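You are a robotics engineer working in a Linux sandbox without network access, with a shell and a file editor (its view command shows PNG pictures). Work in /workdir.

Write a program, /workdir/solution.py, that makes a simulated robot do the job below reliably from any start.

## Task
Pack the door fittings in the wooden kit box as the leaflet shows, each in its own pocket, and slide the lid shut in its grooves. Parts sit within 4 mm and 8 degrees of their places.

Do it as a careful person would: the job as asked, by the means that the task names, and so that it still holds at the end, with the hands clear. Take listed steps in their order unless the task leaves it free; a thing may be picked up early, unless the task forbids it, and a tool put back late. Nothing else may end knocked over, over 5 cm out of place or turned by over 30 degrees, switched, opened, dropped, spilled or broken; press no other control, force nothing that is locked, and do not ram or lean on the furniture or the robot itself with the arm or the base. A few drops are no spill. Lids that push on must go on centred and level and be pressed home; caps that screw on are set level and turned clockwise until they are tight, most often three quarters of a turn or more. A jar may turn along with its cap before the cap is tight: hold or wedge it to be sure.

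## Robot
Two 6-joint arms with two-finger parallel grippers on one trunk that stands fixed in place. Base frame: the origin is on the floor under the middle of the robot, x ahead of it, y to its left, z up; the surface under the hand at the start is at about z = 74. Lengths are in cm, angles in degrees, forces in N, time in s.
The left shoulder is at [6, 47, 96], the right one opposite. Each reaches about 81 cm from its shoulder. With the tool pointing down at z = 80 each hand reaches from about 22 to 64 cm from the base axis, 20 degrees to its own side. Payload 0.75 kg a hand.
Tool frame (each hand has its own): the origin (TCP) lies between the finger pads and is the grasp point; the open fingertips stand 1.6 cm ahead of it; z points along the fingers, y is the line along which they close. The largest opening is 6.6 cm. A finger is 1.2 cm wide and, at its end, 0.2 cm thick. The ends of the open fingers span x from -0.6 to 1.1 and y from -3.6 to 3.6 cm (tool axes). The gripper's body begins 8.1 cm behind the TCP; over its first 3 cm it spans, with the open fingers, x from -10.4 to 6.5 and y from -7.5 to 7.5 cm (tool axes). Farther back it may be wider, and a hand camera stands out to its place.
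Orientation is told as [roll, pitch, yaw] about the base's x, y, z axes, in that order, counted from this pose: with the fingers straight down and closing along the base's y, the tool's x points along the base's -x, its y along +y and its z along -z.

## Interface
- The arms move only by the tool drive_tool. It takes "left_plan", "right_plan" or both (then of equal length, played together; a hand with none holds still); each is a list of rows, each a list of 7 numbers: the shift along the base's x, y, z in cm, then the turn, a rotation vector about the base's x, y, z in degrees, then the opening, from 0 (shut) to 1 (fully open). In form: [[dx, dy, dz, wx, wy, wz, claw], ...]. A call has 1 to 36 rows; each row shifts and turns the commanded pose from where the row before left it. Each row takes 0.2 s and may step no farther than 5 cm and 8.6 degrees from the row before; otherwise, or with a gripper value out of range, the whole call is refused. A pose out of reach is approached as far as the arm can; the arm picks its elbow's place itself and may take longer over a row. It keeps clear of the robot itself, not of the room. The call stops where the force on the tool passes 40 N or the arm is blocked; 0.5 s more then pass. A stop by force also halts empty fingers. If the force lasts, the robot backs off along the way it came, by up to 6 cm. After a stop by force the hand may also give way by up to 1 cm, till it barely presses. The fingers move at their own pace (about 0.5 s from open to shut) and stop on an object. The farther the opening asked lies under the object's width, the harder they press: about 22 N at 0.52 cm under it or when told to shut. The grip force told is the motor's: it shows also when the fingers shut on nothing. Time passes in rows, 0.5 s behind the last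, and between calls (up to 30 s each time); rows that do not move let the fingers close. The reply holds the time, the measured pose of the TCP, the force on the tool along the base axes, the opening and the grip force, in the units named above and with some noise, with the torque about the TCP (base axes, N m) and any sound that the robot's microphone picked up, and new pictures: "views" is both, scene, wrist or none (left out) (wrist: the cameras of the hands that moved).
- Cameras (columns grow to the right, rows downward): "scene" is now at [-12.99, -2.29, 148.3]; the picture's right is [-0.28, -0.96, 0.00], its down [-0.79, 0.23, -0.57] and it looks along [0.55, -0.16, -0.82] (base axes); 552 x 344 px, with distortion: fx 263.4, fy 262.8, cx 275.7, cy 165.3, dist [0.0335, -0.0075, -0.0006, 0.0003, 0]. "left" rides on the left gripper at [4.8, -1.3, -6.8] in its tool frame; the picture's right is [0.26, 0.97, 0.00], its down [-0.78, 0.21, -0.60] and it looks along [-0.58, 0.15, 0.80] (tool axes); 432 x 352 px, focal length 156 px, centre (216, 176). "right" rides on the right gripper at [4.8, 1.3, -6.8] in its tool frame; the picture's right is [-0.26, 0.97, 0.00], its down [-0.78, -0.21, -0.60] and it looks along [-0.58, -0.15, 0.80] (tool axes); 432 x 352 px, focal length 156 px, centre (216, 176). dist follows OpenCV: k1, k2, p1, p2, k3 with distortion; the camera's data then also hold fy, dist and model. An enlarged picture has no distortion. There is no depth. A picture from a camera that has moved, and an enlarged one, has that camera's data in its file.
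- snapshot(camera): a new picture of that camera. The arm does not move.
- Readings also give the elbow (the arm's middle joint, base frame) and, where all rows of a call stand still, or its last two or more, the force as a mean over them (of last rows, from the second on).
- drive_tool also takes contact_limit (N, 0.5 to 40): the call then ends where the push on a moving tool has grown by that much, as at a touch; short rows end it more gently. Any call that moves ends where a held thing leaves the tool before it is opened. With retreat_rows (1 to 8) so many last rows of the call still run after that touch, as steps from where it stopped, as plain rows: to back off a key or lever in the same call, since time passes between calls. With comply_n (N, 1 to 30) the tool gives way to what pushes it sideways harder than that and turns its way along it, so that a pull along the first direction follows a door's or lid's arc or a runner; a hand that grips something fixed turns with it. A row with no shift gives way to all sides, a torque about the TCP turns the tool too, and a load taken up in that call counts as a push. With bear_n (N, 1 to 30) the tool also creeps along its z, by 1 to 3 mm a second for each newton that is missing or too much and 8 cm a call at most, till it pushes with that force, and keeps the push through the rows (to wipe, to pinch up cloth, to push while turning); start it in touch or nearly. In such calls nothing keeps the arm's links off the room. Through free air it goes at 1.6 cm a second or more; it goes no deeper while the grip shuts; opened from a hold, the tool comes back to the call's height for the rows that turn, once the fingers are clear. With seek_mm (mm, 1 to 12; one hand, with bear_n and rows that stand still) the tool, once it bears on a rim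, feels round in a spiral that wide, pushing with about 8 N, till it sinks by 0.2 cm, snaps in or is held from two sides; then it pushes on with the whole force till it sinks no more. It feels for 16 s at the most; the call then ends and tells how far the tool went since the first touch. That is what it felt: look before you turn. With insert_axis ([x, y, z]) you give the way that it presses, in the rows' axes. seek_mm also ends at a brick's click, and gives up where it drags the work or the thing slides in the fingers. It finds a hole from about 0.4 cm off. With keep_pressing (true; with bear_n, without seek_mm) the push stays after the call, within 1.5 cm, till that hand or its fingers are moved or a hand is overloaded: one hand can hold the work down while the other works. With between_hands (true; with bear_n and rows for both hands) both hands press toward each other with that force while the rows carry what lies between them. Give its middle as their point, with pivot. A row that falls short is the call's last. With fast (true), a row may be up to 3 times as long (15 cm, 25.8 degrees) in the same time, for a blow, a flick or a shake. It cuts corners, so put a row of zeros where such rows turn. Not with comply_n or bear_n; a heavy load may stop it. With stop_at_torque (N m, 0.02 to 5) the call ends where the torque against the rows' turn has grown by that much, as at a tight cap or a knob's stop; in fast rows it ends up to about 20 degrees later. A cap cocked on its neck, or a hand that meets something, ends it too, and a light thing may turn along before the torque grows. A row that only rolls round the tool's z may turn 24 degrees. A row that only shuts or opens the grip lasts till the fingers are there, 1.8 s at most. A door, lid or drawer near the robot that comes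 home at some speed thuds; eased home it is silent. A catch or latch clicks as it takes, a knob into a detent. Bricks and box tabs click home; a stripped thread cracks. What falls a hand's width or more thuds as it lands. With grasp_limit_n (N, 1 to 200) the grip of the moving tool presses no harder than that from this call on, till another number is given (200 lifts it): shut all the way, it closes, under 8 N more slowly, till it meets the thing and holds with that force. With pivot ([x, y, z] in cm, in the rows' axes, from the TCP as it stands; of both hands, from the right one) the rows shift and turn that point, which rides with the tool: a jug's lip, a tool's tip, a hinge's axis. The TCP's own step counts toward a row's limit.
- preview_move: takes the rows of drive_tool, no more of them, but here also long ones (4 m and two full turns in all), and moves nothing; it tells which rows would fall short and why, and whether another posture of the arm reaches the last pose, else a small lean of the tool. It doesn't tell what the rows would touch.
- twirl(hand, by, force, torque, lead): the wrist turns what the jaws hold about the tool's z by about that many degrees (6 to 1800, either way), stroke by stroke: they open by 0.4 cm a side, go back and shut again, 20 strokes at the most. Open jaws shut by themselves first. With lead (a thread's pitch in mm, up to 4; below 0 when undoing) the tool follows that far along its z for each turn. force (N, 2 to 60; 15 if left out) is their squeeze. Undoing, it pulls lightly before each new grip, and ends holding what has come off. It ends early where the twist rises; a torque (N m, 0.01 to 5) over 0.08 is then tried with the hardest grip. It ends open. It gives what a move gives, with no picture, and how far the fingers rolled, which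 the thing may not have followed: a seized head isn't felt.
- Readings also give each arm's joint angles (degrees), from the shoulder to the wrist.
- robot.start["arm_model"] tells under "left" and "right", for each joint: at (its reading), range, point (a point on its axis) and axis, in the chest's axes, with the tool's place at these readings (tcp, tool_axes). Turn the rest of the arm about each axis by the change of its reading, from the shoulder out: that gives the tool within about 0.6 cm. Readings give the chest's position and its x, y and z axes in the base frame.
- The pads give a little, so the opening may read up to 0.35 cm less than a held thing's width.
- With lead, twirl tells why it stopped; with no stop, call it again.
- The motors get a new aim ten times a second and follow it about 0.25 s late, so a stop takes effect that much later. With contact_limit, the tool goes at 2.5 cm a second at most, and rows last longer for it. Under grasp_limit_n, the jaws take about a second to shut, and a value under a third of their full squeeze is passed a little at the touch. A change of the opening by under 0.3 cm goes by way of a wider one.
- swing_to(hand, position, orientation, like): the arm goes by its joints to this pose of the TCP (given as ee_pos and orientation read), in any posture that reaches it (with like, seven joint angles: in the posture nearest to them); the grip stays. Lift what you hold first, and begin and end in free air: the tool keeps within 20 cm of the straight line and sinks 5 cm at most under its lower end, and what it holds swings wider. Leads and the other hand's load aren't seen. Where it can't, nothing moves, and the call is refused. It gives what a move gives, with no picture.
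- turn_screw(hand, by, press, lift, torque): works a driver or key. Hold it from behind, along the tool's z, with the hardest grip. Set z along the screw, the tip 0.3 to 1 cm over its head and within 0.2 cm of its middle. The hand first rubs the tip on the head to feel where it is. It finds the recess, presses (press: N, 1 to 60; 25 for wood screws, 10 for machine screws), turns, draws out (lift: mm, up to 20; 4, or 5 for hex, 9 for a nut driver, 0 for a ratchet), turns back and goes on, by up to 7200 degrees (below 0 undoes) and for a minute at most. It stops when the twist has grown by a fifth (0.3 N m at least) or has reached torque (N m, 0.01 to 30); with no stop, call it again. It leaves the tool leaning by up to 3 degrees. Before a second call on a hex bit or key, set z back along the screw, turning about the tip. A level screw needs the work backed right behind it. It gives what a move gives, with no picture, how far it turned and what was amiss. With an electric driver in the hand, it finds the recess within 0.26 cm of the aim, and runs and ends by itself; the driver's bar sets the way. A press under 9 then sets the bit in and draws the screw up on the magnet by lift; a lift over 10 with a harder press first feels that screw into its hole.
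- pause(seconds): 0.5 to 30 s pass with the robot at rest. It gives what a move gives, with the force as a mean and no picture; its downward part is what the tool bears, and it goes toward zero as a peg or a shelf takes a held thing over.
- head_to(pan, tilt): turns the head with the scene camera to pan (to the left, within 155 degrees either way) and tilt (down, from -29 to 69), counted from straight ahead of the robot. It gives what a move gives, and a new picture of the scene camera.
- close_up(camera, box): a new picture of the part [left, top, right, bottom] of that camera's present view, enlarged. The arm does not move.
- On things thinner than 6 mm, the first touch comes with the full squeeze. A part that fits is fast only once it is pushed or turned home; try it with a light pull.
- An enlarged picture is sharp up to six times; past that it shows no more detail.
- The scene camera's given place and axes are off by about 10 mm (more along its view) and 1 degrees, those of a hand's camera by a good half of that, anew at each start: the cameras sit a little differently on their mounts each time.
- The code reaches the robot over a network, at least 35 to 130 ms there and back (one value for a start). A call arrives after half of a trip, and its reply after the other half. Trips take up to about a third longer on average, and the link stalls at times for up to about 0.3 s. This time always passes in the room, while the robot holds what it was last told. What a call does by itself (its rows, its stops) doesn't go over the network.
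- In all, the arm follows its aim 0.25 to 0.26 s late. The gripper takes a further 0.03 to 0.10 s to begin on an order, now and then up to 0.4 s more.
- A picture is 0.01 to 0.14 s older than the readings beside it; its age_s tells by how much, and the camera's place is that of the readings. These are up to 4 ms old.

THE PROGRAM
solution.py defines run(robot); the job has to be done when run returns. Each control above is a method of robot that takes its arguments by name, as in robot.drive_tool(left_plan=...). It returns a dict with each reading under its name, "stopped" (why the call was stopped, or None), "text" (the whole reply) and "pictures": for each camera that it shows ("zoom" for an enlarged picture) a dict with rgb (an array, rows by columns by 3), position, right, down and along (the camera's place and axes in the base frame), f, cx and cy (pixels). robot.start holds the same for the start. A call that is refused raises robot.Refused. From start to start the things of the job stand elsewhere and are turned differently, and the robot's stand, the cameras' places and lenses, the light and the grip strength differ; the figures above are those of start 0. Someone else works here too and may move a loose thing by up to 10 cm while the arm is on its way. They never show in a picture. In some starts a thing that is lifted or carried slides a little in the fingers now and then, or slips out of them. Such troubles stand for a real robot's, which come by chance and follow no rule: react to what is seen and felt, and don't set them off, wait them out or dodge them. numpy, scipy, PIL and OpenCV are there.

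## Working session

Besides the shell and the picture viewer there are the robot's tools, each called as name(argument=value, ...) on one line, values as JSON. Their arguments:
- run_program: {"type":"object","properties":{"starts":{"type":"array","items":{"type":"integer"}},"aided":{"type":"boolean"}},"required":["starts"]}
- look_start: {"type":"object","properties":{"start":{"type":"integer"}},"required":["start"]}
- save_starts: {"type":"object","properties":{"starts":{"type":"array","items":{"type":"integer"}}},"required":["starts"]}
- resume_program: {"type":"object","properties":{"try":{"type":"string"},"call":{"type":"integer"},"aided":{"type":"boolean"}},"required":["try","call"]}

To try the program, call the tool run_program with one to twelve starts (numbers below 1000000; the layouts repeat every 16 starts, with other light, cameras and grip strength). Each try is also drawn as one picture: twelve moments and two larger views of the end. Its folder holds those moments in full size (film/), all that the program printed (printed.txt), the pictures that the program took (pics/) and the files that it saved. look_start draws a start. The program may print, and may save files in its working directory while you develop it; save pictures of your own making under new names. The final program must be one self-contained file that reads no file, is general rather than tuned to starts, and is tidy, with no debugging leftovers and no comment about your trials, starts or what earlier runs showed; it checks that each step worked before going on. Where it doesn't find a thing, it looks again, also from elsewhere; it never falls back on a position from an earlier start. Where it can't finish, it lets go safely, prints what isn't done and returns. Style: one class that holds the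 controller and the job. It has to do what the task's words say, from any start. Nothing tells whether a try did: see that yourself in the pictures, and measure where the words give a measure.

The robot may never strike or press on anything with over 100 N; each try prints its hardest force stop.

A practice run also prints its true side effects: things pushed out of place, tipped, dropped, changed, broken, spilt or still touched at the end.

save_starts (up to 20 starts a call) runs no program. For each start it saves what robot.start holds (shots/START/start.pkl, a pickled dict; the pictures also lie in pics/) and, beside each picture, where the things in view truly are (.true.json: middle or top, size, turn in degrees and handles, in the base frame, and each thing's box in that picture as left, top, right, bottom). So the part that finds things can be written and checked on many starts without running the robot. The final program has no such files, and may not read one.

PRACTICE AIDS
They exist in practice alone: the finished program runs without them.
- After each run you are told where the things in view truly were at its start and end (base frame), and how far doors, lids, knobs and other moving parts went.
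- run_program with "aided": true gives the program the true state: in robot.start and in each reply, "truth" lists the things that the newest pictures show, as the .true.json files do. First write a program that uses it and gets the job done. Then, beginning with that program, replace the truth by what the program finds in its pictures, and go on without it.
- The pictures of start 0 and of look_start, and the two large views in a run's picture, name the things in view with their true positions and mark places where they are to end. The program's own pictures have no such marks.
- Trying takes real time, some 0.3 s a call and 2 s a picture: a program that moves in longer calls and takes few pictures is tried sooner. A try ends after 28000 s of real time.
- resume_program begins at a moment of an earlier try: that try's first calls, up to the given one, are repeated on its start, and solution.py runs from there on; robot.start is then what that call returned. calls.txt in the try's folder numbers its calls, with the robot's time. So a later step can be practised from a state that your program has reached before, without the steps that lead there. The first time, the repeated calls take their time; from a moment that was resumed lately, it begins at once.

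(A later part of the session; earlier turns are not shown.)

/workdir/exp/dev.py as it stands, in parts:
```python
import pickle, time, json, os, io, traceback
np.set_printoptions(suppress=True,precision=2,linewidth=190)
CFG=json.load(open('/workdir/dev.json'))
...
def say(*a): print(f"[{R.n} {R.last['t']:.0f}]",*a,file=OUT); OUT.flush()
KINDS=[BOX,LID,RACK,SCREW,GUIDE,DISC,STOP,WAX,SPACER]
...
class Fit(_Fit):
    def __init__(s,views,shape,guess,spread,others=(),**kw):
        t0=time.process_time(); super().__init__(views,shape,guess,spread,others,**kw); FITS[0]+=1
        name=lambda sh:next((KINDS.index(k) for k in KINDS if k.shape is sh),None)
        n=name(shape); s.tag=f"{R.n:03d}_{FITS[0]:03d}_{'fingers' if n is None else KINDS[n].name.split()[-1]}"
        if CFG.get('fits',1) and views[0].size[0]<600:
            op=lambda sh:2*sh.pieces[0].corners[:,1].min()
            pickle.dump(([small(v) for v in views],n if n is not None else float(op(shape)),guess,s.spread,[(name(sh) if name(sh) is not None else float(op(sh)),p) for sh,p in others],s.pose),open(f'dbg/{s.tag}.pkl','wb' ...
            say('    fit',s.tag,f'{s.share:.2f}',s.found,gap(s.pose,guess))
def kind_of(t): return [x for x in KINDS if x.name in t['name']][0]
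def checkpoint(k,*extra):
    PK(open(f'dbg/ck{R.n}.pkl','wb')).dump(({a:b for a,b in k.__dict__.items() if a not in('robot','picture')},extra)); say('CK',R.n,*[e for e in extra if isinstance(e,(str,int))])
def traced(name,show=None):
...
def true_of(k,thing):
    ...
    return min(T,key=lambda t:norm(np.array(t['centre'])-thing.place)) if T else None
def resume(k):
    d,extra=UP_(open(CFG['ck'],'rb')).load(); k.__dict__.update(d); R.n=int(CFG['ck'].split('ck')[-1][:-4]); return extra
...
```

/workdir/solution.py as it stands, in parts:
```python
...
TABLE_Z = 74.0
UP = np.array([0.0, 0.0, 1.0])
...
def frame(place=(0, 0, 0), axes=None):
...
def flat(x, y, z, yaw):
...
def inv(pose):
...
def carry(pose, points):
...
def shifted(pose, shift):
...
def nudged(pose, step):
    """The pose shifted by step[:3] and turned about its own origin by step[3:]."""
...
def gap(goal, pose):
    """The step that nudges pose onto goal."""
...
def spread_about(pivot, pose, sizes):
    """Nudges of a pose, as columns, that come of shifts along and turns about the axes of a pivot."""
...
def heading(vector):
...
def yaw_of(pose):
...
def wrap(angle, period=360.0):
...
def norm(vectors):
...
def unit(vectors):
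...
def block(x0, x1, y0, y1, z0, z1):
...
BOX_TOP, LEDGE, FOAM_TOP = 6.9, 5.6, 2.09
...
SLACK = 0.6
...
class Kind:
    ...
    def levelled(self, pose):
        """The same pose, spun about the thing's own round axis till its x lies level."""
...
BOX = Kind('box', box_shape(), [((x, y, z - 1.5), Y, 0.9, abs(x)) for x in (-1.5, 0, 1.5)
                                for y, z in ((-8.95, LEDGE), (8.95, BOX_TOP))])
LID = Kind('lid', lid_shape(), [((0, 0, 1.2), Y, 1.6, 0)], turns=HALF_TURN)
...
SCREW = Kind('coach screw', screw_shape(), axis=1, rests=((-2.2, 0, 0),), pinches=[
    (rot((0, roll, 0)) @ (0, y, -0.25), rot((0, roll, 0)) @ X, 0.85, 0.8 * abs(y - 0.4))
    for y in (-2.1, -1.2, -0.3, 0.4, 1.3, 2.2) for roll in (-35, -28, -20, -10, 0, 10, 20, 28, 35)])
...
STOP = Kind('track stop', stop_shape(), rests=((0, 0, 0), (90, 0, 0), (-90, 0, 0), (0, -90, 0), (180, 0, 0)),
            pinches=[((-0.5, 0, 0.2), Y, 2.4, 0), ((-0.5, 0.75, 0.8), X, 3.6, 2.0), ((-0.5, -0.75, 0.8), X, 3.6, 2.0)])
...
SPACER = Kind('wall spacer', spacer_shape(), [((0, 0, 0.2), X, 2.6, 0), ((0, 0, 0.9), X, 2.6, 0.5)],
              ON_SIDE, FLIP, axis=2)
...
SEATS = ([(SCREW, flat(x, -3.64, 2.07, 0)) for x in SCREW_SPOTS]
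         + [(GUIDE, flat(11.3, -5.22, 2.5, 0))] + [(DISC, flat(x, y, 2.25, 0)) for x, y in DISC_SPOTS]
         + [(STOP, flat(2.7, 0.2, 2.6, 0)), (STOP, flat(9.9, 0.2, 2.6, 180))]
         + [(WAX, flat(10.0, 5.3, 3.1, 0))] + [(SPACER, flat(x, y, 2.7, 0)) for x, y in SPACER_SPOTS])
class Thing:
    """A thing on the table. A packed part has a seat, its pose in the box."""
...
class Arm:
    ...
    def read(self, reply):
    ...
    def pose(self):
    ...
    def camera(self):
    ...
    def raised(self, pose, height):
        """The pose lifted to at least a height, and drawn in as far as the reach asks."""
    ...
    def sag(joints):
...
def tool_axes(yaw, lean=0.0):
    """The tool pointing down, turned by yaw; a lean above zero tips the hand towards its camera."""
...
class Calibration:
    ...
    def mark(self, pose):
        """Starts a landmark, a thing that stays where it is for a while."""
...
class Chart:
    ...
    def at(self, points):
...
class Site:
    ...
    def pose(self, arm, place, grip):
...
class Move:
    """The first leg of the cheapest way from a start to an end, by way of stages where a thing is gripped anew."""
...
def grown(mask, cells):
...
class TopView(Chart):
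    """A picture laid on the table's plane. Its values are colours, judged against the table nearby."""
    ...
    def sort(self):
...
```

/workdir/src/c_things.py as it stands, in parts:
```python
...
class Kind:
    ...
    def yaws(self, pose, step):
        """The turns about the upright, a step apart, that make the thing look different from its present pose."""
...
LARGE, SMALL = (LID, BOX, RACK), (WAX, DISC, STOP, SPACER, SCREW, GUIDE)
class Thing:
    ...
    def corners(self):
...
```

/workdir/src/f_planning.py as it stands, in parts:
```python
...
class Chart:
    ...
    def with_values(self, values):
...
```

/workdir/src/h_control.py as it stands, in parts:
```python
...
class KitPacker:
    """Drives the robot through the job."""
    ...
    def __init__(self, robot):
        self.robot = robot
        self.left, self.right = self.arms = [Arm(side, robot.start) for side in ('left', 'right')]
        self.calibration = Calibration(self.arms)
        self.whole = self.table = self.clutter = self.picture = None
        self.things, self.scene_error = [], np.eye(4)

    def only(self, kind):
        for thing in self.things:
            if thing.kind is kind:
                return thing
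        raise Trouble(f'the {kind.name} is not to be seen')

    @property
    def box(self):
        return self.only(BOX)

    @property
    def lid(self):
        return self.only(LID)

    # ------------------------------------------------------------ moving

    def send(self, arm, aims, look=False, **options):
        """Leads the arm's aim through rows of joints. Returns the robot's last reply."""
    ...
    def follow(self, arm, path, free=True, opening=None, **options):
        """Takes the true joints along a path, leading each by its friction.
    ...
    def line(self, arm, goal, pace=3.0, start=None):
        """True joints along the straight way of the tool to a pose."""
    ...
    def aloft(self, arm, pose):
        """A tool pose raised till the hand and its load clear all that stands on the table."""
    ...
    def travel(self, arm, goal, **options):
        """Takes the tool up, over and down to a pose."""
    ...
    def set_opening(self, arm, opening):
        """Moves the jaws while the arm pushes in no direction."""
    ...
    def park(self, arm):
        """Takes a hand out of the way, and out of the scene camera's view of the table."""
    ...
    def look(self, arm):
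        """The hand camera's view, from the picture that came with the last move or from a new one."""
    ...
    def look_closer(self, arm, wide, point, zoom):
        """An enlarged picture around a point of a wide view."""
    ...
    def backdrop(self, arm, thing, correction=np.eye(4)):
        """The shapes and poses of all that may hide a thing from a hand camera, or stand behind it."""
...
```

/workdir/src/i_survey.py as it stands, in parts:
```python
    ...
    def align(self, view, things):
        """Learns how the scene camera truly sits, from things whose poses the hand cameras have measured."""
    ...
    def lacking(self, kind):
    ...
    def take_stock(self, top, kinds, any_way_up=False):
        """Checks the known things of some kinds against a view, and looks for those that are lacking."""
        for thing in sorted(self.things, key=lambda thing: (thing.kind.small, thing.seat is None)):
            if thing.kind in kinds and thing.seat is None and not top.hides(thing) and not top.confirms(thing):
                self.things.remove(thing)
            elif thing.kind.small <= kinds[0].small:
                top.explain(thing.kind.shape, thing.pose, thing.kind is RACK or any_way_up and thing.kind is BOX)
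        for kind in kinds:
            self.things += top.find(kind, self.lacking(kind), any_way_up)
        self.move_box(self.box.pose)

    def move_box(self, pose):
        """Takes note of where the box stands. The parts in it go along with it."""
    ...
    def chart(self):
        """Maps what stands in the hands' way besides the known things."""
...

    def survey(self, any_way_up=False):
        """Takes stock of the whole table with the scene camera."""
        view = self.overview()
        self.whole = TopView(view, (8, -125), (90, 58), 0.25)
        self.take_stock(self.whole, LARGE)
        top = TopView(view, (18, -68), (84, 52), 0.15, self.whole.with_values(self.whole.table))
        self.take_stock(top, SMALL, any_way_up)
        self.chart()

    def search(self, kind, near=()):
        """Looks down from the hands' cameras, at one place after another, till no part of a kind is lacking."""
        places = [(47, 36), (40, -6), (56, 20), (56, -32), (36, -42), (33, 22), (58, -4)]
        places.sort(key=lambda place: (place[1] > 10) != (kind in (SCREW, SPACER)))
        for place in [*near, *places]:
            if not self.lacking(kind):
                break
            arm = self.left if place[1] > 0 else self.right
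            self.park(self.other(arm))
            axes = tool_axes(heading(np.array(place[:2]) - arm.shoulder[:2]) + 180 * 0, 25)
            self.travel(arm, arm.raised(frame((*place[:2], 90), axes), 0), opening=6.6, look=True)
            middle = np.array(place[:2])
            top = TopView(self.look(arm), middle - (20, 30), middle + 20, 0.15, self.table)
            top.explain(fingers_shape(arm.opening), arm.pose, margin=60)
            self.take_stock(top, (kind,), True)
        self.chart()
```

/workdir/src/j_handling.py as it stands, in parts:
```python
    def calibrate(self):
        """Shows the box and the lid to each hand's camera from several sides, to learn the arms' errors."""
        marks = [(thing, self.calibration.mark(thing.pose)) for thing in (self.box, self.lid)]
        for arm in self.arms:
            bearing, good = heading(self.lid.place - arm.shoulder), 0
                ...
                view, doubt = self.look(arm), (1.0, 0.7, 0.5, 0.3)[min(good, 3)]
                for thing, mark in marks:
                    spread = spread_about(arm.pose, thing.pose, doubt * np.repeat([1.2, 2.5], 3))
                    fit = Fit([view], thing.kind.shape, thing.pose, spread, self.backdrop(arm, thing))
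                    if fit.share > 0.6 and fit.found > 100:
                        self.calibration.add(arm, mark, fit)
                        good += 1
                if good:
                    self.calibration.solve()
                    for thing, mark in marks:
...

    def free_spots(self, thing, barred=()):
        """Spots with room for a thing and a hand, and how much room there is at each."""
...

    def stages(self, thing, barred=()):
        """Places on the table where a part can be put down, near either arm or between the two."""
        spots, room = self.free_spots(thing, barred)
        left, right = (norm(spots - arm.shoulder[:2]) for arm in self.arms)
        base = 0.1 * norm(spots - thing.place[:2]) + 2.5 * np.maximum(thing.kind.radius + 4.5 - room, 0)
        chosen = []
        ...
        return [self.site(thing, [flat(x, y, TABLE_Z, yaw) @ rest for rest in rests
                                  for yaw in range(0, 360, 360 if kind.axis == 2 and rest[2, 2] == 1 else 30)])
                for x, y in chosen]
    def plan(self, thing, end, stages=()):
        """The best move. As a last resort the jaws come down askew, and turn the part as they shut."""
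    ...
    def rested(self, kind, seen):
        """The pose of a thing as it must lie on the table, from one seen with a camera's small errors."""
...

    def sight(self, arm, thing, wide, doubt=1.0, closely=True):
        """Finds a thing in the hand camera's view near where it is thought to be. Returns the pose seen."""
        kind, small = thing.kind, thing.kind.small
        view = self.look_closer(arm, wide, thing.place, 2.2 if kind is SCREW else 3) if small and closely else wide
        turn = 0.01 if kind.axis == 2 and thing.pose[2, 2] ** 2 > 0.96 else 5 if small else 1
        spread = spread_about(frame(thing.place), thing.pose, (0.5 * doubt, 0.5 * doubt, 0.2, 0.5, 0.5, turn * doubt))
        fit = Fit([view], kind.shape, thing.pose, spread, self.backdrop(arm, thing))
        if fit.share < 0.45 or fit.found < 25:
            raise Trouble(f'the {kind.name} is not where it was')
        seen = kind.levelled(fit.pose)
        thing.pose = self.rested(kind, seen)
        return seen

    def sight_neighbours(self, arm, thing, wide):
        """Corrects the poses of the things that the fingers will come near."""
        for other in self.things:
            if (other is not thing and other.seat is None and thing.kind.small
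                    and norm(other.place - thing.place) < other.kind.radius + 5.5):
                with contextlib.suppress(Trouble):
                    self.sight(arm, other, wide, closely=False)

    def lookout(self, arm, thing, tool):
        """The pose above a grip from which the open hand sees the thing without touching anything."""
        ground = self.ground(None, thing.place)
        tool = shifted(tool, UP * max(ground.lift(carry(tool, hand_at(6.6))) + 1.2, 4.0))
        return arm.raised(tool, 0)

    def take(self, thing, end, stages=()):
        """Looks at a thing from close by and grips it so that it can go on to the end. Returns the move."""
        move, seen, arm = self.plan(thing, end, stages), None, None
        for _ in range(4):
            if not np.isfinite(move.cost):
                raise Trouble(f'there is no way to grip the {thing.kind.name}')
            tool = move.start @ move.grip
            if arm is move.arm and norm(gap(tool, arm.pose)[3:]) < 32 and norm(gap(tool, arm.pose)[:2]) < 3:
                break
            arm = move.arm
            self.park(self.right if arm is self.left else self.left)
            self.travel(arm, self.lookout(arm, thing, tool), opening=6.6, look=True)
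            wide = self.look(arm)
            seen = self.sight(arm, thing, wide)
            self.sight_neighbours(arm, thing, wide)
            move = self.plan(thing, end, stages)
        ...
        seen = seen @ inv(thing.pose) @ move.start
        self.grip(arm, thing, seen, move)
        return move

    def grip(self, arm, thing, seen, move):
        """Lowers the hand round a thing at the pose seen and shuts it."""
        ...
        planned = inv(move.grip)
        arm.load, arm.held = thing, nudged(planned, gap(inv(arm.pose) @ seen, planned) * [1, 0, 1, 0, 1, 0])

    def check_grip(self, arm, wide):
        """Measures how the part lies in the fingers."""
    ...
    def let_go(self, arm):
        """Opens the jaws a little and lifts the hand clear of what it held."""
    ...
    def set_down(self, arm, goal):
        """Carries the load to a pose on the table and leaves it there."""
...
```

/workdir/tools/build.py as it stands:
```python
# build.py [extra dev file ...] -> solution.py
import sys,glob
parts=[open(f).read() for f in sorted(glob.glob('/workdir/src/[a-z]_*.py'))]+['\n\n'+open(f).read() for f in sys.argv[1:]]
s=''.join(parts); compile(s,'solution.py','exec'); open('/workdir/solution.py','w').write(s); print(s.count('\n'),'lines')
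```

```bash
cd /workdir; python3 - <<'EOF'
p='/workdir/src/i_survey.py'; s=open(p).read()
s=s.replace('''            axes = tool_axes(heading(np.array(place[:2]) - arm.shoulder[:2]) + 180 * 0, 25)
            self.travel(arm, arm.raised(frame((*place[:2], 90), axes), 0), opening=6.6, look=True)
            middle = np.array(place[:2])
            top = TopView(self.look(arm), middle - (20, 30), middle + 20, 0.15, self.table)
''','''            middle = np.array(place[:2])
            way = unit(middle - arm.shoulder[:2])
            tool = frame((*(middle - 3 * way), 90 if kind.small else 104), tool_axes(heading(way)))
            self.travel(arm, arm.raised(tool, 0), opening=6.6, look=True)
            half, cell = (18, 0.15) if kind.small else (40, 0.25)
            top = TopView(self.look(arm), middle - (half, half + 10), middle + half, cell, self.table)
''').replace("""        self.move_box(self.box.pose)

    def move_box""","""        if not self.lacking(BOX):
            self.move_box(self.box.pose)

    def move_box""").replace('''    def survey(self, any_way_up=False):
        """Takes stock of the whole table with the scene camera."""''','''    def survey(self, parts=True, any_way_up=False):
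        """Takes stock of the whole table with the scene camera. Returns the view."""''').replace('''        top = TopView(view, (18, -68), (84, 52), 0.15, self.whole.with_values(self.whole.table))
        self.take_stock(top, SMALL, any_way_up)
        self.chart()
''','''        if parts:
            top = TopView(view, (18, -68), (84, 52), 0.15, self.whole.with_values(self.whole.table))
            self.take_stock(top, SMALL, any_way_up)
        self.chart()
        for kind in (BOX, LID):
            self.search(kind)
        return view
''').replace('''    def search(self, kind, near=()):
        """Looks down from the hands' cameras, at one place after another, till no part of a kind is lacking."""
        places = [(47, 36), (40, -6), (56, 20), (56, -32), (36, -42), (33, 22), (58, -4)]
        places.sort(key=lambda place: (place[1] > 10) != (kind in (SCREW, SPACER)))
        for place in [*near, *places]:
''','''    def search(self, kind, places=None):
        """Looks down from the hands' cameras, at one place after another, till nothing of a kind is lacking."""
        everywhere = [(50, 38), (40, -6), (58, 20), (58, -30), (36, -42), (33, 22), (58, -4), (58, -50)]
        for place in places or sorted(everywhere, key=lambda place: (place[1] > 10) != (kind in (SCREW, SPACER))):
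''').replace("""            self.take_stock(top, (kind,), True)
        self.chart()
""","""            self.take_stock(top, (kind,), True)
            self.chart()
""")
open(p,'w').write(s)

p='/workdir/src/h_control.py'; s=open(p).read()
s=s.replace('''    @property
    def box(self):''','''    def other(self, arm):
        return self.right if arm is self.left else self.left

    @property
    def box(self):''')
s=s.replace("        self.things, self.scene_error = [], np.eye(4)\n","        self.things, self.missed, self.scene_error = [], [], np.eye(4)\n")
open(p,'w').write(s)

p='/workdir/src/j_handling.py'; s=open(p).read()
s=s.replace('''        """Shows the box and the lid to each hand's camera from several sides, to learn the arms' errors."""
        marks = [(thing, self.calibration.mark(thing.pose)) for thing in (self.box, self.lid)]
''','''        """Shows the box and the lid to all cameras, the hands' from several sides, to learn the robot's errors."""
        overview = self.survey(parts=False)
        marks = [(thing, self.calibration.mark(thing.pose)) for thing in (self.box, self.lid)]
        rough, sighted = {thing: thing.pose for thing, _ in marks}, []
''').replace("                        good += 1\n","                        sighted.append(thing)\n                        good += 1\n").replace('''        for thing, mark in marks:
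            thing.pose = self.calibration.place(mark)

    # ----''','''        for thing, mark in marks:
            thing.pose = self.calibration.place(mark)
        self.align(overview, [(thing, pose) for thing, pose in rough.items() if sighted.count(thing) > 2])
        self.survey()

    # ----''')
a=s.index("    def free_spots"); b=s.index("    def stages")
s=s[:a]+'''    def elbow_room(self, thing, barred=(), margin=0.0):
        """A chart of the distances from all but one thing, with a margin round the known ones; below zero within."""
        taken = np.zeros(self.clutter.values.shape, np.uint8)
        for outline in [other.corners for other in self.things if other is not thing] + list(barred):
            cells = np.round((outline[:, 1::-1] - self.clutter.low[::-1]) / self.clutter.cell).astype(np.int32)
            cv2.fillConvexPoly(taken, cv2.convexHull(cells), 1)
        taken = grown(taken, margin / self.clutter.cell) | (self.clutter.values > TABLE_Z + 1)
        return self.clutter.with_values(self.clutter.cell * (ndimage.distance_transform_edt(~taken)
                                                             - ndimage.distance_transform_edt(taken)))

    def inland(self):
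        """A chart of the distances from the table's edge."""
        return self.table.with_values(self.table.cell * ndimage.distance_transform_edt(self.table.values))

'''+s[b:]
s=s.replace('''        spots, room = self.free_spots(thing, barred)
''','''        room, spots = np.minimum(self.elbow_room(thing, barred).values, self.inland().values), self.table.spots()
        enough = (room > thing.kind.radius + 1.2) & (spots[..., 1] > -50)
        spots, room = spots[enough], room[enough]
''')
a=s.index("    def sight(self"); b=s.index("    def sight_neighbours")
s=s[:a]+'''    def sight(self, arm, thing, wide, doubt=1.0, closely=True):
        """Finds a thing in the hand camera's view near where it is thought to be. Returns the pose seen."""
        kind = thing.kind
        closely &= kind.small
        view = self.look_closer(arm, wide, thing.place, 2.2 if kind is SCREW else 3) if closely else wide
        turn = 0.01 if len(kind.yaws(thing.pose, 15)) == 1 else 5 if kind.small else 1
        tilt = 2.5 if kind.small and thing.corners[:, 2].min() > TABLE_Z + 0.3 else 0.5
        spread = spread_about(frame(thing.place), thing.pose,
                              (0.5 * doubt, 0.5 * doubt, 0.15 + 0.1 * tilt, tilt, tilt, turn * doubt))
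        guesses = [thing.pose]
        if closely and kind in (SCREW, STOP):
            back = thing.pose[:3, 0] * [1, 1, 0] * (kind is STOP)
            guesses.append(nudged(thing.pose, np.r_[-back, 0, 0, 180]))
        fit = max((Fit([view], kind.shape, guess, spread, self.backdrop(arm, thing)) for guess in guesses),
                  key=lambda fit: fit.share)
        if fit.share < 0.45 or fit.found < 25:
            raise Trouble(f'the {kind.name} is not where it was')
        seen = kind.levelled(fit.pose)
        thing.pose = self.rested(kind, seen)
        return seen

    @contextlib.contextmanager
    def or_missing(self, thing):
        """If the steps within fail, the thing has to be looked for anew."""
        try:
            yield
        except Trouble:
            self.miss(thing, thing.place)
            raise

    def miss(self, thing, place):
        self.things.remove(thing)
        self.missed.append((thing.kind, place))

'''+s[b:]
s=s.replace("            self.park(self.right if arm is self.left else self.left)\n","            self.park(self.other(arm))\n")
s=s.replace("            seen = self.sight(arm, thing, wide)\n            self.sight_neighbours","            with self.or_missing(thing):\n                seen = self.sight(arm, thing, wide)\n            self.sight_neighbours")
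s=s.replace("        self.grip(arm, thing, seen, move)\n        return move","        with self.or_missing(thing):\n            self.grip(arm, thing, seen, move)\n        return move")
s=s.replace("        arm.load, arm.held = thing, nudged(planned, gap(inv(arm.pose) @ seen, planned) * [1, 0, 1, 0, 1, 0])\n","        arm.load, arm.width = thing, arm.opening\n        arm.held = nudged(planned, gap(inv(arm.pose) @ seen, planned) * [1, 0, 1, 0, 1, 0])\n")
s+='''
    def free_hand(self, arm):
        """After a mishap: puts down what the hand still holds, and lifts it clear."""
        thing = arm.load
        if thing is not None and arm.opening < 0.5 * arm.width:
            arm.load = None
            self.miss(thing, arm.pose[:3, 3])
        elif thing is not None and thing.kind is BOX:
            self.let_go(arm)
        elif thing is not None:
            self.follow(arm, self.line(arm, self.aloft(arm, arm.pose)))
            thing.pose = arm.pose @ arm.held
            sites = (self.stages(thing, grip=arm) if thing.kind.small else
                     [self.site(thing, [self.lid_spot()], arm, half=32)])
            site = min(sites, key=lambda site: site.costs.min())
            self.set_down(arm, site.pose(0, site.costs[0, :, 0].argmin(), 0))
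        elif arm.claw == 0:
            self.set_opening(arm, arm.opening + SLACK)
        self.follow(arm, self.line(arm, self.aloft(arm, arm.pose)))

    def recover(self):
        """Frees the hands and takes stock anew, first where something has gone missing."""
        for arm in self.arms:
            self.free_hand(arm)
        while self.missed:
            kind, place = self.missed.pop()
            if kind.small:
                self.search(kind, [place])
        self.survey(any_way_up=True)

    def persist(self, step, *details):
        """Does a step, and after each mishap recovers and does it again."""
        for attempt in range(8):
            try:
                if attempt:
                    self.recover()
                return step(*details)
            except Trouble as trouble:
                last = trouble
        raise last
'''
s=s.replace("    def stages(self, thing, barred=()):","    def stages(self, thing, barred=(), grip=None):").replace("rest[2, 2] == 1 else 30)])","rest[2, 2] == 1 else 30)], grip)")
open(p,'w').write(s)
EOF
cat > src/k_job.py <<'EOF'

    # ------------------------------------------------------------ making room

    def station(self, x):
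        """Where the box should stand at a distance from the robot, the parts in its way, and the ground it sweeps."""
        box, best = self.box, None
        yaw = 90 * np.sign(yaw_of(box.pose))
        for y in box.place[1] + np.arange(-14.0, 14.1):
            goal = flat(x, y, TABLE_Z, yaw)
            swept = np.vstack([carry(pose, block(-15, 15, -9.4, 9.4, 0, 1)) for pose in (box.pose, goal)])
            hull = cv2.convexHull(swept[:, :2].astype(np.float32))
            gaps = {thing: -max(cv2.pointPolygonTest(hull, tuple(corner), True) for corner in thing.corners[:, :2].tolist())
                    for thing in self.things if thing.kind not in (BOX, LID) and thing.seat is None}
            blockers = [thing for thing in gaps if gaps[thing] < (0.6 if thing.kind.small else -0.5)]
            best_y = -8 if x > 42 else -2 * np.sign(yaw)
            cost = ((y - best_y) ** 2 / 16 + sum(np.clip(2 - room, 0, 1.5) for room in gaps.values())
                    + sum(3 if thing.kind.small else 100 for thing in blockers))
            if best is None or cost < best[0]:
                best = cost, goal, [thing for thing in blockers if thing.kind.small], swept
        return best[1:]

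    def near_station(self):
        """The station at which both arms reach into the box."""
        xs = np.arange(10, 60, 0.25)
        return self.station(max(xs[self.inland().at(np.c_[xs, 0 * xs + self.box.place[1]]) > 8.5][0], 35.0))

    def lid_spot(self):
        """The pose in which the lid lies best on the free front of the table, away from the box and the parts."""
        room, inland = self.elbow_room(self.lid, margin=1.5), self.inland()
        board = np.stack(np.meshgrid(np.linspace(-14.3, 14.3, 21), np.linspace(-8.8, 8.8, 13), 0), -1).reshape(-1, 3)
        middles = np.stack(np.meshgrid(np.arange(20, 44, 0.5), np.arange(-92, -40, 0.5), TABLE_Z), -1).reshape(-1, 3)
        middles = middles[(inland.at(middles) > 2.2) & (norm(middles - self.right.shoulder) < 54)]
        spots = []
        for yaw in range(-120, -59, 3):
            gaps = room.at(middles[:, None] + carry(flat(0, 0, 0, yaw), board)).min(1)
            merit = np.minimum(gaps, 0.6 + 0.1 * gaps) + 0.35 * np.minimum(inland.at(middles), 5) - abs(yaw + 90) / 150
            spots.append((merit.max(), flat(*middles[merit.argmax()], yaw)))
        return max(spots, key=lambda spot: spot[0])[1]

    def set_lid_aside(self):
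        """Takes the lid out of the way of the box."""
        if self.lid.place[1] > -42:
            move = self.take(self.lid, self.site(self.lid, [self.lid_spot()], half=32))
            self.set_down(move.arm, move.goal)

    def shift_box(self, goal):
        """Slides the box over the table by its nearer wall."""
        arm = self.take(self.box, self.site(self.box, [goal], half=32)).arm
        self.follow(arm, self.line(arm, shifted(goal @ inv(arm.held), 0.1 * UP), 1.5), free=False)
        self.let_go(arm)
        self.move_box(self.box.pose)
        self.find_box(arm, self.look(arm), 3)
        if norm(self.box.place - goal[:3, 3]) > 2.5:
            raise Trouble('the box did not come along')

    def draw_box(self):
        """Clears a way for the box and draws it within reach of both arms."""
        for _ in range(6):
            goal, blockers, swept = self.near_station()
            if not blockers:
                break
            thing = blockers[0]
            move = self.take(thing, min(self.stages(thing, [swept]), key=lambda end: self.plan(thing, end).cost))
            self.set_down(move.arm, move.goal)
        if norm(self.box.place - goal[:3, 3]) > 2.5:
            self.shift_box(goal)
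        self.survey()

    # ------------------------------------------------------------ packing

    def find_box(self, arm, wide, doubt=1.0):
        """The box as a hand's camera sees it."""
        seen = self.sight(arm, self.box, wide, doubt)
        self.move_box(seen)
        return seen

    def bring_over(self, arm, seat, goal):
        """Holds the load just above its pocket. Returns the tool's pose for the part seated."""
        thing = arm.load
        self.travel(arm, self.aloft(arm, goal @ inv(arm.held)), look=True)
        wide = self.look(arm)
        seen = self.find_box(arm, wide)
        self.check_grip(arm, wide)
        site = self.site(thing, [self.box.pose @ seat], arm)
        if not np.isfinite(site.costs.min()):
            raise Trouble(f'the {thing.kind.name} lies badly in the fingers')
        own = inv(self.box.pose) @ site.pose(0, 0, 0)
        depth = FOAM_TOP - carry(seat, thing.kind.shape.corners)[:, 2].min()
        low = shifted(seen @ own @ inv(arm.held), UP * (depth + 0.6))
        above = arm.raised(shifted(low, UP * (arm.pose[2, 3] - low[2, 3])), 0)
        self.follow(arm, np.vstack([self.line(arm, above, 2.0), self.line(arm, low, 1.5, above)]), look=True)
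        wide = self.look(arm)
        seen = self.find_box(arm, wide, 0.3)
        self.check_grip(arm, wide)
        return seen @ own @ inv(arm.held), depth

    def insert(self, arm, tool, depth):
        raise NotImplementedError

    def inspect(self, arm, thing, seat, wide, seen):
        """Measures how a part lies in the box, and takes note of whether it is in its seat."""
        kind, correction = thing.kind, seen @ inv(self.box.pose)
        guess = seen @ seat
        view = self.look_closer(arm, wide, guess[:3, 3], 2.2 if kind is SCREW else 3)
        spread = spread_about(guess, guess, (0.2, 0.2, 0.3, 4, 0.01 if kind.axis == 1 else 4, 0.01 if kind.axis == 2 else 3))
        fit = Fit([view], kind.shape, guess, spread, self.backdrop(arm, thing, correction))
        thing.seat, thing.pose = None, inv(correction) @ fit.pose
        if fit.share < 0.45:
            self.miss(thing, thing.place)
            raise Trouble(f'the {kind.name} is not in its pocket')
        step = gap(fit.pose, guess)
        if norm(step[:3]) < 0.3 and norm(step[3:]) < 6:
            thing.seat, thing.pose = seat, self.box.pose @ seat

    def next_part(self, kind, end):
        """The part of a kind to be packed next: one that lies astray in the box, or else the handiest."""
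        if not any(thing.kind is kind and thing.seat is None for thing in self.things):
            self.search(kind)
        loose = [thing for thing in self.things if thing.kind is kind and thing.seat is None]
        if not loose:
            raise Trouble(f'a {kind.name} is not to be found')
        astray = [thing for thing in loose if (np.abs(carry(inv(self.box.pose), thing.place)[:2]) < (14, 8.5)).all()]
        return min(astray or loose, key=lambda thing: self.plan(thing, end).cost)

    def pack(self, kind, seat):
        """Puts one part in its pocket."""
        for _ in range(8):
            if any(thing.seat is seat for thing in self.things):
                return
            end = self.site(Thing(kind, seat), [self.box.pose @ seat], fussy=2.0)
            thing = self.next_part(kind, end)
            end = self.site(thing, [self.box.pose @ seat], fussy=2.0)
            stages = self.stages(thing) if self.plan(thing, end).cost > 1.5 * Move.REGRIP else ()
            move = self.take(thing, end, stages)
            arm = move.arm
            if move.final:
                self.insert(arm, *self.bring_over(arm, seat, move.goal))
                self.let_go(arm)
                wide = self.look(arm)
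                self.inspect(arm, thing, seat, wide, self.find_box(arm, wide, 0.5))
            else:
                self.set_down(arm, move.goal)
        raise Trouble(f'the {kind.name} does not go into its pocket')
EOF
cat > exp/e6.py <<'EOF'
def insert(self,arm,tool,depth):
    checkpoint(self,'insert',arm.side,tool,depth); mode=CFG.get('mode',0)
    rel=lambda:gap(arm.pose,tool)
    say('  hover',rel())
    above=shifted(tool,UP*(depth+.3))
    self.follow(arm,np.vstack([self.line(arm,above,1.0),self.line(arm,shifted(tool,max(depth-.6,-.1)*UP),.5,above)]),free=False); say('  land',rel(),arm.force,'depth',round(depth,2))
    for i in range(3):
        if rel()[2]<.2: break
        if rel()[2]<depth-.3:
            self.follow(arm,self.line(arm,shifted(tool,-.15*UP),.5),free=False); say('  push',rel(),arm.force); continue
        r=self.send(arm,np.array([arm.aim]*2),bear_n=6,seek_mm=3,insert_axis=[0,0,-1]); say('  seek',rel(),r['text'][:260].replace('\n',' '))
        arm.aim=arm.joints+arm.sag(arm.joints)
KitPacker.insert=insert
def main(R):
    k=KitPacker(R); first=0
    if CFG.get('ck'): first=resume(k)[1]
    else:
        k.persist(k.calibrate); say('cal',k.calibration.errors,k.box.place,k.lid.place,gap(k.scene_error,np.eye(4))); report(k); checkpoint(k,'lid',-2)
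        first=-2
    if first<-1: k.persist(k.set_lid_aside); checkpoint(k,'draw',-1)
    if first<0: k.persist(k.draw_box); report(k)
    for i,(kind,seat) in list(enumerate(SEATS))[max(first,0):]:
        checkpoint(k,'pack',i); k.persist(k.pack,kind,seat)
    for a in k.arms: k.park(a)
    checkpoint(k,'lid',14); k.overview()
EOF
python3 - <<'EOF'
p='/workdir/exp/dev.py'; s=open(p).read()
s=s.replace("def kind_of(t): return [x for x in KINDS if x.name in t['name']][0]","def kind_of(t): return ([x for x in KINDS if x.name in t['name']]+[None])[0]")
s=s.replace("if CFG.get('fits',1) and views[0].size[0]<600:","if CFG.get('fits',1) and tuple(views[0].size)==views[0].picture['rgb'].shape[1::-1] and views[0].size[0]<600 and sys._getframe(1).f_code.co_name!='fitted':")
s=s.replace("import pickle,","import sys, pickle,")
s=s.replace("def resume(k):","""def report(k):
    o=[]
    for th in k.things:
        t=true_of(k,th)
        if t and th.seat is None:
            e=norm((th.place-t['centre'])[:2]); o.append(f"{th.kind.name.split()[-1]}:{e:.1f}"+(str(th.place) if e>1.5 else ''))
    say('stock',' '.join(o),'lacking',[(x.name,k.lacking(x)) for x in KINDS if k.lacking(x)])
def told_true(s,r,arm,th,seat,*a):
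    t=true_of(s,th); bx=true_of(s,s.box); o=f"{th.kind.name} seated {th.seat is not None}"
    if t and bx: o+=f" TRUE {carry(inv(flat(*bx['centre'][:2],74,bx['yaw'])),t['centre'])-seat[:3,3]} yaw {wrap(t['yaw']-bx['yaw']):.0f} tilt {t['tilt']}"
    return o
traced('inspect',told_true)
traced('lid_spot',lambda s,r:f"{r[:2,3]} {yaw_of(r):.0f} inland {s.inland().at(r[:3,3]):.1f} room {s.elbow_room(s.lid).at(carry(r,LID.shape.corners)).min():.1f}")
traced('set_down',lambda s,r,arm,goal:f"{goal[:3,3]} {yaw_of(goal):.0f}")
traced('search',lambda s,r,kind,*a:f"{kind.name} lacking {s.lacking(kind)}")
_T=Trouble
class Trouble(_T):
    def __init__(s,m):
        super().__init__(m); say('TROUBLE',m,'in',[f.name for f in traceback.extract_stack()[-5:-1]])
def resume(k):""")
s=s.replace("dump(({a:b for a,b in k.__dict__.items() if a not in('robot','picture')},extra))","dump(({a:(slim(b) if a=='whole' else b) for a,b in k.__dict__.items() if a not in('robot','picture')},extra))")
s=s.replace("def checkpoint(","def slim(w):\n    w=copy.copy(w); w.view=w.rgb=None; w.scene=[]; w.points=np.float32(w.points); w.values=np.uint8(w.values); w.light=None; return w\ndef checkpoint(")
open(p,'w').write(s)
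EOF
echo '{}' > dev.json; python3 tools/build.py exp/dev.py exp/e6.py; python3 -c "import ast;ast.parse(open('/workdir/solution.py').read())"; df -h /workdir | tail -1; du -sh runs
```

```text
1989 lines
/dev/vda        252G  2.0G   80G   3% /
469M	runs
```

run_program(starts=[0,6], aided=true)

```text
start 0: the program ran to its end; ended at 1115 s after 488 calls; force stops 0; side effects: none; picture: runs/014_start0/film.png
truly, at the start (base frame, cm): wooden kit box middle [59.1, -4.6, 77.4], turned -87.0 degrees; sliding lid middle [36.0, -5.3, 75.2], turned -91.0 degrees; wall spacer middle [29.4, 29.0, 75.9], turned -141.0 degrees; wall spacer middle [34.7, 28.0, 75.9], turned -63.0 degrees; wall spacer middle [28.2, 12.9, 75.9], turned 19.0 degrees; wall spacer middle [40.1, 25.1, 75.9], turned -42.0 degrees; coach screw middle [54.6, 25.0, 75.2], turned 173.0 degrees; coach screw middle [43.0, 16.6, 74.6], turned 124.0 degrees; coach screw middle [57.6, 32.1, 74.6], turned -91.0 degrees; coach screw middle [60.5, 13.4, 74.6], turned 89.0 degrees; track stop middle [40.0, -32.8, 75.8], turned -47.0 degrees; track stop middle [32.8, -35.4, 75.8], turned -106.0 degrees; anti-jump disc middle [56.2, -25.3, 74.9], turned 16.0 degrees; anti-jump disc middle [58.2, -35.0, 74.9], turned -40.0 degrees; floor guide middle [70.1, -43.5, 75.7], turned -75.0 degrees; wax pot middle [66.6, -24.4, 76.3], turned 95.0 degrees
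truly, at the end (base frame, cm): wooden kit box middle [36.1, -5.5, 77.4], turned -90.0 degrees; sliding lid middle [27.2, -74.5, 75.2], turned -81.0 degrees; wall spacer middle [29.4, 29.0, 75.9], turned -141.0 degrees; wall spacer middle [34.7, 28.0, 75.9], turned -63.0 degrees; wall spacer middle [28.2, 12.9, 75.9], turned 19.0 degrees; wall spacer middle [40.1, 25.1, 75.9], turned -42.0 degrees; coach screw middle [32.3, -2.2, 76.0], turned -89.0 degrees; coach screw middle [32.3, 3.4, 76.0], turned -89.0 degrees; coach screw middle [32.2, 6.2, 76.0], turned -89.0 degrees; coach screw middle [32.3, 0.6, 76.0], turned -89.0 degrees; track stop middle [36.4, -7.4, 77.3], turned 90.0 degrees; track stop middle [32.8, -35.4, 75.8], turned -106.0 degrees; anti-jump disc middle [30.8, -11.9, 76.1], turned -58.0 degrees; anti-jump disc middle [30.7, -6.8, 76.1], turned -113.0 degrees; floor guide middle [30.7, -16.9, 76.9], turned -90.0 degrees; screw rest middle [53.9, 21.9, 75.0], turned -98.0 degrees
EXC e "solution.py", line 1589, in sight
    raise Trouble(f'the {kind.name} is not where it was')
<run_path>.Trouble: the track stop is not where it was

start 6: the program ran to its end; ended at 1333 s after 512 calls; force stops 0; side effects: none; picture: runs/014_start6/film.png
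truly, at the start (base frame, cm): wooden kit box middle [54.5, -0.3, 77.4], turned -93.0 degrees; sliding lid middle [32.6, -4.1, 75.2], turned -95.0 degrees; wall spacer middle [32.5, 36.4, 75.9], turned -34.0 degrees; wall spacer middle [36.0, 27.3, 75.9], turned 162.0 degrees; wall spacer middle [40.2, 19.2, 75.9], turned -92.0 degrees; wall spacer middle [32.7, 21.5, 75.9], turned -146.0 degrees; coach screw middle [27.5, 21.1, 74.6], turned 174.0 degrees; coach screw middle [58.6, 29.8, 74.6], turned -85.0 degrees; coach screw middle [51.6, 35.2, 74.6], turned 90.0 degrees; coach screw middle [57.8, 22.9, 74.6], turned 150.0 degrees; track stop middle [58.7, -20.7, 75.8], turned 113.0 degrees; track stop middle [52.5, -38.5, 75.8], turned -114.0 degrees; anti-jump disc middle [37.0, -36.3, 74.9], turned -81.0 degrees; anti-jump disc middle [26.1, -34.1, 74.9], turned -26.0 degrees; floor guide middle [41.1, -29.4, 75.7], turned -84.0 degrees; wax pot middle [60.3, -33.5, 76.3], turned -171.0 degrees
truly, at the end (base frame, cm): wooden kit box middle [35.3, -0.6, 77.4], turned -92.0 degrees; sliding lid middle [26.3, -72.4, 76.9], turned -100.0 degrees; wall spacer middle [32.5, 36.4, 75.9], turned -34.0 degrees; wall spacer middle [36.0, 27.3, 75.9], turned 162.0 degrees; wall spacer middle [40.2, 19.2, 75.9], turned -92.0 degrees; wall spacer middle [32.7, 21.5, 75.9], turned -146.0 degrees; coach screw middle [32.0, 8.5, 76.0], turned -92.0 degrees; coach screw middle [31.9, 5.7, 76.0], turned -92.0 degrees; coach screw middle [31.7, 2.9, 76.0], turned -92.0 degrees; coach screw middle [32.1, 11.3, 76.0], turned -92.0 degrees; track stop middle [58.7, -20.7, 75.8], turned 113.0 degrees; track stop middle [34.6, -2.4, 77.1], turned 93.0 degrees; anti-jump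 disc middle [30.0, -1.6, 76.1], turned 142.0 degrees; anti-jump disc middle [29.8, -6.7, 76.1], turned -47.0 degrees; floor guide middle [29.7, -11.7, 76.3], turned 88.0 degrees; wax pot middle [60.3, -33.5, 76.3], turned -171.0 degrees
solution.py:908: RuntimeWarning: invalid value encountered in arcsin
  roll = np.degrees(np.arcsin(np.abs(tools[..., 2, 1])))
EXC olution.py", line 1843, in inspect
    raise Trouble(f'the {kind.name} is not in its pocket')
<run_path>.Trouble: the track stop is not in its pocket
```

```bash
cd /workdir; grep -v '    fit' runs/014_start0/out.txt | cut -c1-230 | head -120
```

```text
[7 11]   search box lacking 0
[7 11]   search lid lacking 0
[30 97]   search box lacking 0
[30 97]   search lid lacking 0
[30 97] cal [[-0.73 -0.08 -0.25  2.03  0.61  1.13  1.05 -0.72 -0.84 -0.12  0.25 -0.22]
 [-0.03  0.05 -0.08  0.53  0.21 -2.6  -1.01  0.58  0.5   0.07  0.65  0.94]] [59.08 -4.43 74.  ] [35.81 -5.16 74.  ] [ 0.44  0.63  0.13 -0.27  0.02  0.71]
[30 97] stock lid:0.2 box:0.2 pot:0.1 disc:0.1 disc:0.1 stop:0.2 stop:0.2 spacer:0.2 spacer:0.2 spacer:0.2 spacer:0.2 screw:0.2 screw:0.2 screw:0.1 screw:0.2 guide:0.1 lacking []
[30 97] CK 30 lid -2
[30 97]   lid_spot [ 27.5 -74.5] -81 inland 3.5 room 0.2
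[33 120]   settle miss(tool) [ 0.05 -0.08 -0.01] [-0.41  0.01 -0.31]
[34 122]   grip lid at [35.83 -5.07 74.  ] right cost 0.3 tilt 0 final True op 3.3->1.56 held-plan [ 0.04  0.   -0.01  0.   -0.3   0.  ]
[38 134]   set_down [ 27.5 -74.5  74. ] -81
[38 134] CK 38 draw -1
[41 145]   settle miss(tool) [ 0.14  0.12 -0.14] [ 0.24 -0.27 -0.25]
[42 146]   grip box at [58.82 -4.45 74.  ] right cost 1.9 tilt 19 final True op 2.6->0.88 held-plan [ 0.15  0.   -0.17  0.    0.22  0.  ]
[51 162]   search box lacking 0
[51 162]   search lid lacking 0
[51 162] stock box:0.2 pot:0.1 disc:0.1 disc:0.1 stop:0.2 stop:0.2 spacer:0.2 spacer:0.2 spacer:0.2 spacer:0.2 screw:0.2 screw:0.2 screw:0.1 screw:0.2 guide:0.1 lid:0.1 lacking []
[51 162] CK 51 pack 0
[55 177]   settle miss(tool) [0.11 0.02 0.27] [-0.03  0.16 -0.09]
[56 178]   grip coach screw at [57.5  32.1  74.59] left cost 5.3 tilt 20 final True op 1.9->0.8 held-plan [ 0.22  0.    0.25 -0.    0.34  0.  ]
[60 185] CK 60 insert left
[60 185]   hover [ 0.12 -0.15  1.41 -0.53 -0.78 -0.34]
[61 188]   land [ 0.03 -0.17  0.27  0.15  0.13  0.16] [-6.4 11.3  4. ] depth 0.73
[62 189]   push [ 0.   -0.03 -0.02  0.05  0.03  0.14] [  9.7 -18.8  -5.7]
[65 192]   inspect coach screw seated True TRUE [ 0.   -0.06 -0.07] yaw 0 tilt 0
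[65 192] CK 65 pack 1
[68 203]   settle miss(tool) [-0.04  0.08 -0.09] [-0.3   0.21 -0.03]
[69 204]   grip coach screw at [42.86 16.79 74.59] left cost 0.4 tilt 2 final True op 2.5->0.8 held-plan [-0.03  0.   -0.09  0.   -0.24  0.  ]
[73 214] CK 73 insert left
[73 214]   hover [-0.13  0.14  1.35 -0.14  3.56  0.7 ]
[74 217]   land [-0.    0.03  0.12 -0.04 -0.13  0.28] [ 2.2 -3.7  4.4] depth 0.73
[77 220]   inspect coach screw seated False TRUE [ 0.    0.04 -0.07] yaw -1 tilt 0
[81 229]   settle miss(tool) [0.14 0.07 0.08] [-0.17  0.19 -0.1 ]
[82 230] TROUBLE the fingers missed the coach screw in ['pack', 'take', 'g', 'grip']
[86 237]   search coach screw lacking 0
[92 244]   search box lacking 0
[92 244]   search lid lacking 0
[96 261]   settle miss(tool) [-0.17 -0.14 -0.16] [-0.31 -0.53  0.34]
[97 262]   grip coach screw at [31.75  3.32 76.18] left cost 0.7 tilt 1 final True op 2.1->0.8 held-plan [-0.14  0.   -0.2   0.   -0.53  0.  ]
[101 268] CK 101 insert left
[101 268]   hover [-0.14  0.03  1.55 -0.38 -0.76 -0.28]
[102 270]   land [-0.03  0.01  0.38 -0.01 -0.24  0.06] [-6.5  9.   7.6] depth 0.73
[103 272]   push [ 0.02 -0.05  0.37 -0.21 -0.35  0.08] [-6.3  8.8  9.7]
[104 273]   push [ 0.04 -0.08  0.37 -0.31 -0.35  0.09] [-3.3  5.7  9.4]
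[105 275]   push [ 0.03 -0.09  0.16 -0.31 -0.35  0.18] [-4.9  7.6  6.6]
[108 277]   inspect coach screw seated True TRUE [ 0.   -0.06 -0.07] yaw 0 tilt 30
[108 277] CK 108 pack 2
[111 286]   settle miss(tool) [0.1  0.09 0.07] [-0.28  0.02 -0.22]
[112 287]   grip coach screw at [60.36 13.44 74.59] left cost 4.1 tilt 22 final True op 2.1->0.8 held-plan [0.2  0.   0.03 0.   0.32 0.  ]
[116 298] CK 116 insert left
[116 298]   hover [ 0.01 -0.08  1.63 -0.5  -0.15 -0.5 ]
[117 300]   land [ 0.23 -0.29  0.75 -0.42 -0.36 -0.05] [-1.7  1.9  6.4] depth 0.73
[118 313]   STOP stopped in row 2 (left hand): it sank and bears again, or is held from two sides; the commanded pose is now the measured one
[118 313]   seek [-0.09 -0.08 -0.06 -1.11 -0.75  0.51] t: 312.6 left_ee_pos: [32.25, 0.31, 77.26] left_orientation: [2.2, -22.2, -177.9] left_wrist_force: [-3.1, 7.0, 0.6] left_mean force: [1.79, 0.98, 9.99] left_torque: [-0.17, -
[121 316]   inspect coach screw seated True TRUE [ 0.   -0.06 -0.07] yaw 0 tilt 0
[121 316] CK 121 pack 3
[126 333]   settle miss(tool) [-0.08  0.1   0.16] [-0.02  0.19 -0.36]
[127 334]   grip coach screw at [54.49 25.07 75.21] left cost 5.9 tilt 3 final True op 1.6->0.8 held-plan [-0.07  0.    0.13  0.    0.13  0.  ]
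[132 347] CK 132 insert left
[132 347]   hover [ 0.08  0.06  1.41  0.07 -0.4  -0.2 ]
[133 350]   land [-0.13 -0.1   0.16 -0.16  0.31  0.17] [ 2.1 -4.5  3.9] depth 0.73
[136 352]   inspect coach screw seated True TRUE [ 0.1  -0.06 -0.07] yaw 0 tilt 60
[136 352] CK 136 pack 4
[140 372]   settle miss(tool) [-0.24 -0.05 -0.07] [-0.05 -0.44 -0.13]
[141 373]   grip floor guide at [ 70.02 -43.32  75.7 ] right cost 9.0 tilt 19 final True op 3.0->0.52 held-plan [-0.26  0.   -0.07  0.   -0.44  0.  ]
[145 381] CK 145 insert right
[145 381]   hover [-0.15 -0.03  1.81 -0.36  0.86  0.07]
[146 384]   land [ 0.02  0.15  1.06  0.03 -0.49 -0.17] [-2.5 -0.6 14. ] depth 1.29
[147 390]   STOP stopped in row 2 (right hand): it sank and bears again, or is held from two sides; the commanded pose is now the measured one
[147 390]   seek [ 0.13  0.04  0.36  0.57 -0.94  0.23] t: 389.5 left_ee_pos: [20.03, 47.54, 106.13] left_orientation: [-1.6, -0.2, 6.1] left_wrist_force: [-0.5, -0.6, 0.4] left_mean force: [3.04, 0.26, 0.31] left_torque: [0.08, 0.
[148 391]   push [ 0.13  0.08  0.32  0.31 -0.42  0.03] [ -7.7 -10.8  18.7]
[149 392]   push [ 0.11  0.08  0.3   0.31 -0.42  0.03] [-4.6 -6.3 17.1]
[152 395]   inspect floor guide seated False TRUE [-0.    0.12  0.5 ] yaw 0 tilt 21
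[155 402]   settle miss(tool) [-0.04  0.03  0.04] [ 0.18  0.05 -0.15]
[156 403]   grip floor guide at [ 30.17 -17.02  77.03] right cost 1.4 tilt 8 final True op 1.8->0.54 held-plan [-0.05  0.    0.02  0.    0.05  0.  ]
[160 409] CK 160 insert right
[160 409]   hover [ 0.09 -0.23  1.83 -0.01  3.32 -0.62]
[161 412]   land [-0.05  0.05  0.7  -0.11 -0.1   0.04] [1.4 2.  4.4] depth 1.29
[162 414]   push [-0.18  0.12  0.27 -0.01  0.1  -0.06] [-2.9 -0.9 14.9]
[163 416]   push [-0.19  0.12  0.25 -0.01  0.1  -0.06] [-3.6 -1.2 13.3]
[164 417]   push [-0.19  0.12  0.24 -0.11  0.2  -0.06] [-4.3 -1.4 13.4]
[167 420]   inspect floor guide seated True TRUE [-0.    0.22  0.5 ] yaw 2 tilt 22
[167 420] CK 167 pack 5
[170 428]   settle miss(tool) [-0.03  0.02 -0.06] [0.29 0.03 0.16]
[171 429]   grip anti-jump disc at [ 56.07 -25.09  74.91] right cost 0.1 tilt 0 final True op 5.1->3.22 held-plan [-0.06  0.   -0.08  0.   -0.07  0.  ]
[173 433] TROUBLE the anti-jump disc lies badly in the fingers in ['main', 'persist', 'pack', 'bring_over']
[181 446]   set_down [ 46.38 -27.12  74.91] 90
[188 454]   search box lacking 0
[188 454]   search lid lacking 0
[191 470]   settle miss(tool) [ 0.03 -0.05  0.02] [ 0.19 -0.06 -0.22]
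[192 471]   grip anti-jump disc at [ 58.14 -34.82  74.91] right cost 0.4 tilt 0 final True op 5.1->3.28 held-plan [ 0.03  0.   -0.02  0.    0.1   0.  ]
[197 484] CK 197 insert right
[197 484]   hover [ 0.   -0.03  1.49 -0.11 -0.23 -0.07]
[198 487]   land [-0.   -0.08  0.12  0.19 -0.15 -0.08] [ 0.1 -0.6  8.3] depth 0.75
[201 490]   inspect anti-jump disc seated True TRUE [ 0.1  -0.   -0.15] yaw -23 tilt 0
[201 490] CK 201 pack 6
[204 498]   settle miss(tool) [ 0.07 -0.1  -0.15] [ 0.49 -0.44  0.3 ]
[205 499]   grip anti-jump disc at [ 46.74 -26.91  74.91] right cost 0.4 tilt 0 final True op 5.1->3.3 held-plan [-0.02  0.   -0.15  0.   -0.02  0.  ]
[207 502] TROUBLE the anti-jump disc lies badly in the fingers in ['main', 'persist', 'pack', 'bring_over']
[215 514]   set_down [ 46.38 -27.12  74.91] -105
[223 525]   search box lacking 0
[223 525]   search lid lacking 0
[226 541]   settle miss(tool) [ 0.04  0.06 -0.08] [-0.13 -0.02 -0.14]
[227 543]   grip anti-jump disc at [ 46.66 -26.93  74.91] right cost 0.6 tilt 0 final True op 5.1->3.3 held-plan [ 0.09  0.   -0.1   0.    0.08  0.  ]
[232 558] CK 232 insert right
[232 558]   hover [-0.05 -0.05  1.4  -0.22 -0.39 -0.08]
[233 561]   land [ 0.14  0.09  0.17 -0.11  0.1  -0.08] [-4.1 -5.7  4.9] depth 0.75
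[236 563]   inspect anti-jump disc seated True TRUE [-0.1   0.1  -0.15] yaw 32 tilt 0
[236 563] CK 236 pack 7
[239 572]   settle miss(tool) [ 0.01 -0.04 -0.05] [-0.01 -0.   -0.45]
[240 573]   grip track stop at [ 39.95 -32.54  75.8 ] right cost 0.5 tilt 0 final True op 4.1->2.38 held-plan [-0.01  0.   -0.07  0.    0.01  0.  ]
[244 580] CK 244 insert right
[244 580]   hover [-0.12  0.04  1.91  0.8   0.51 -0.37]
[245 583]   land [ 0.16  0.09  1.07 -0.03 -0.48 -0.19] [-2.1 -2.9  6.9] depth 1.29
[246 600]   seek [ 0.32 -0.01  0.95  0.57 -0.69 -0.5 ] t: 600.1 left_ee_pos: [20.26, 47.4, 106.18] left_orientation: [-1.8, -0.3, 6.0] left_wrist_force: [-1.1, -0.5, 0.4] left_mean force: [-0.28, 0.08, -0.04] left_torque: [0.01, -
[247 602]   push [ 0.32  0.01  0.9   0.88 -0.49  0.2 ] [ -8.8 -10.2  19.8]
[248 604]   push [ 0.31  0.03  0.89  0.68 -0.39  0.5 ] [-8.1 -8.1 19.1]
[250 606]   STOP stopped in row 3 (right hand): the held thing left the tool; the commanded pose is now the measured one
[250 606] TROUBLE stopped in row 3 (right hand): the held thing left the tool; the commanded pose is now the measured one in ['persist', 'pack', 'let_go', 'follow']
```

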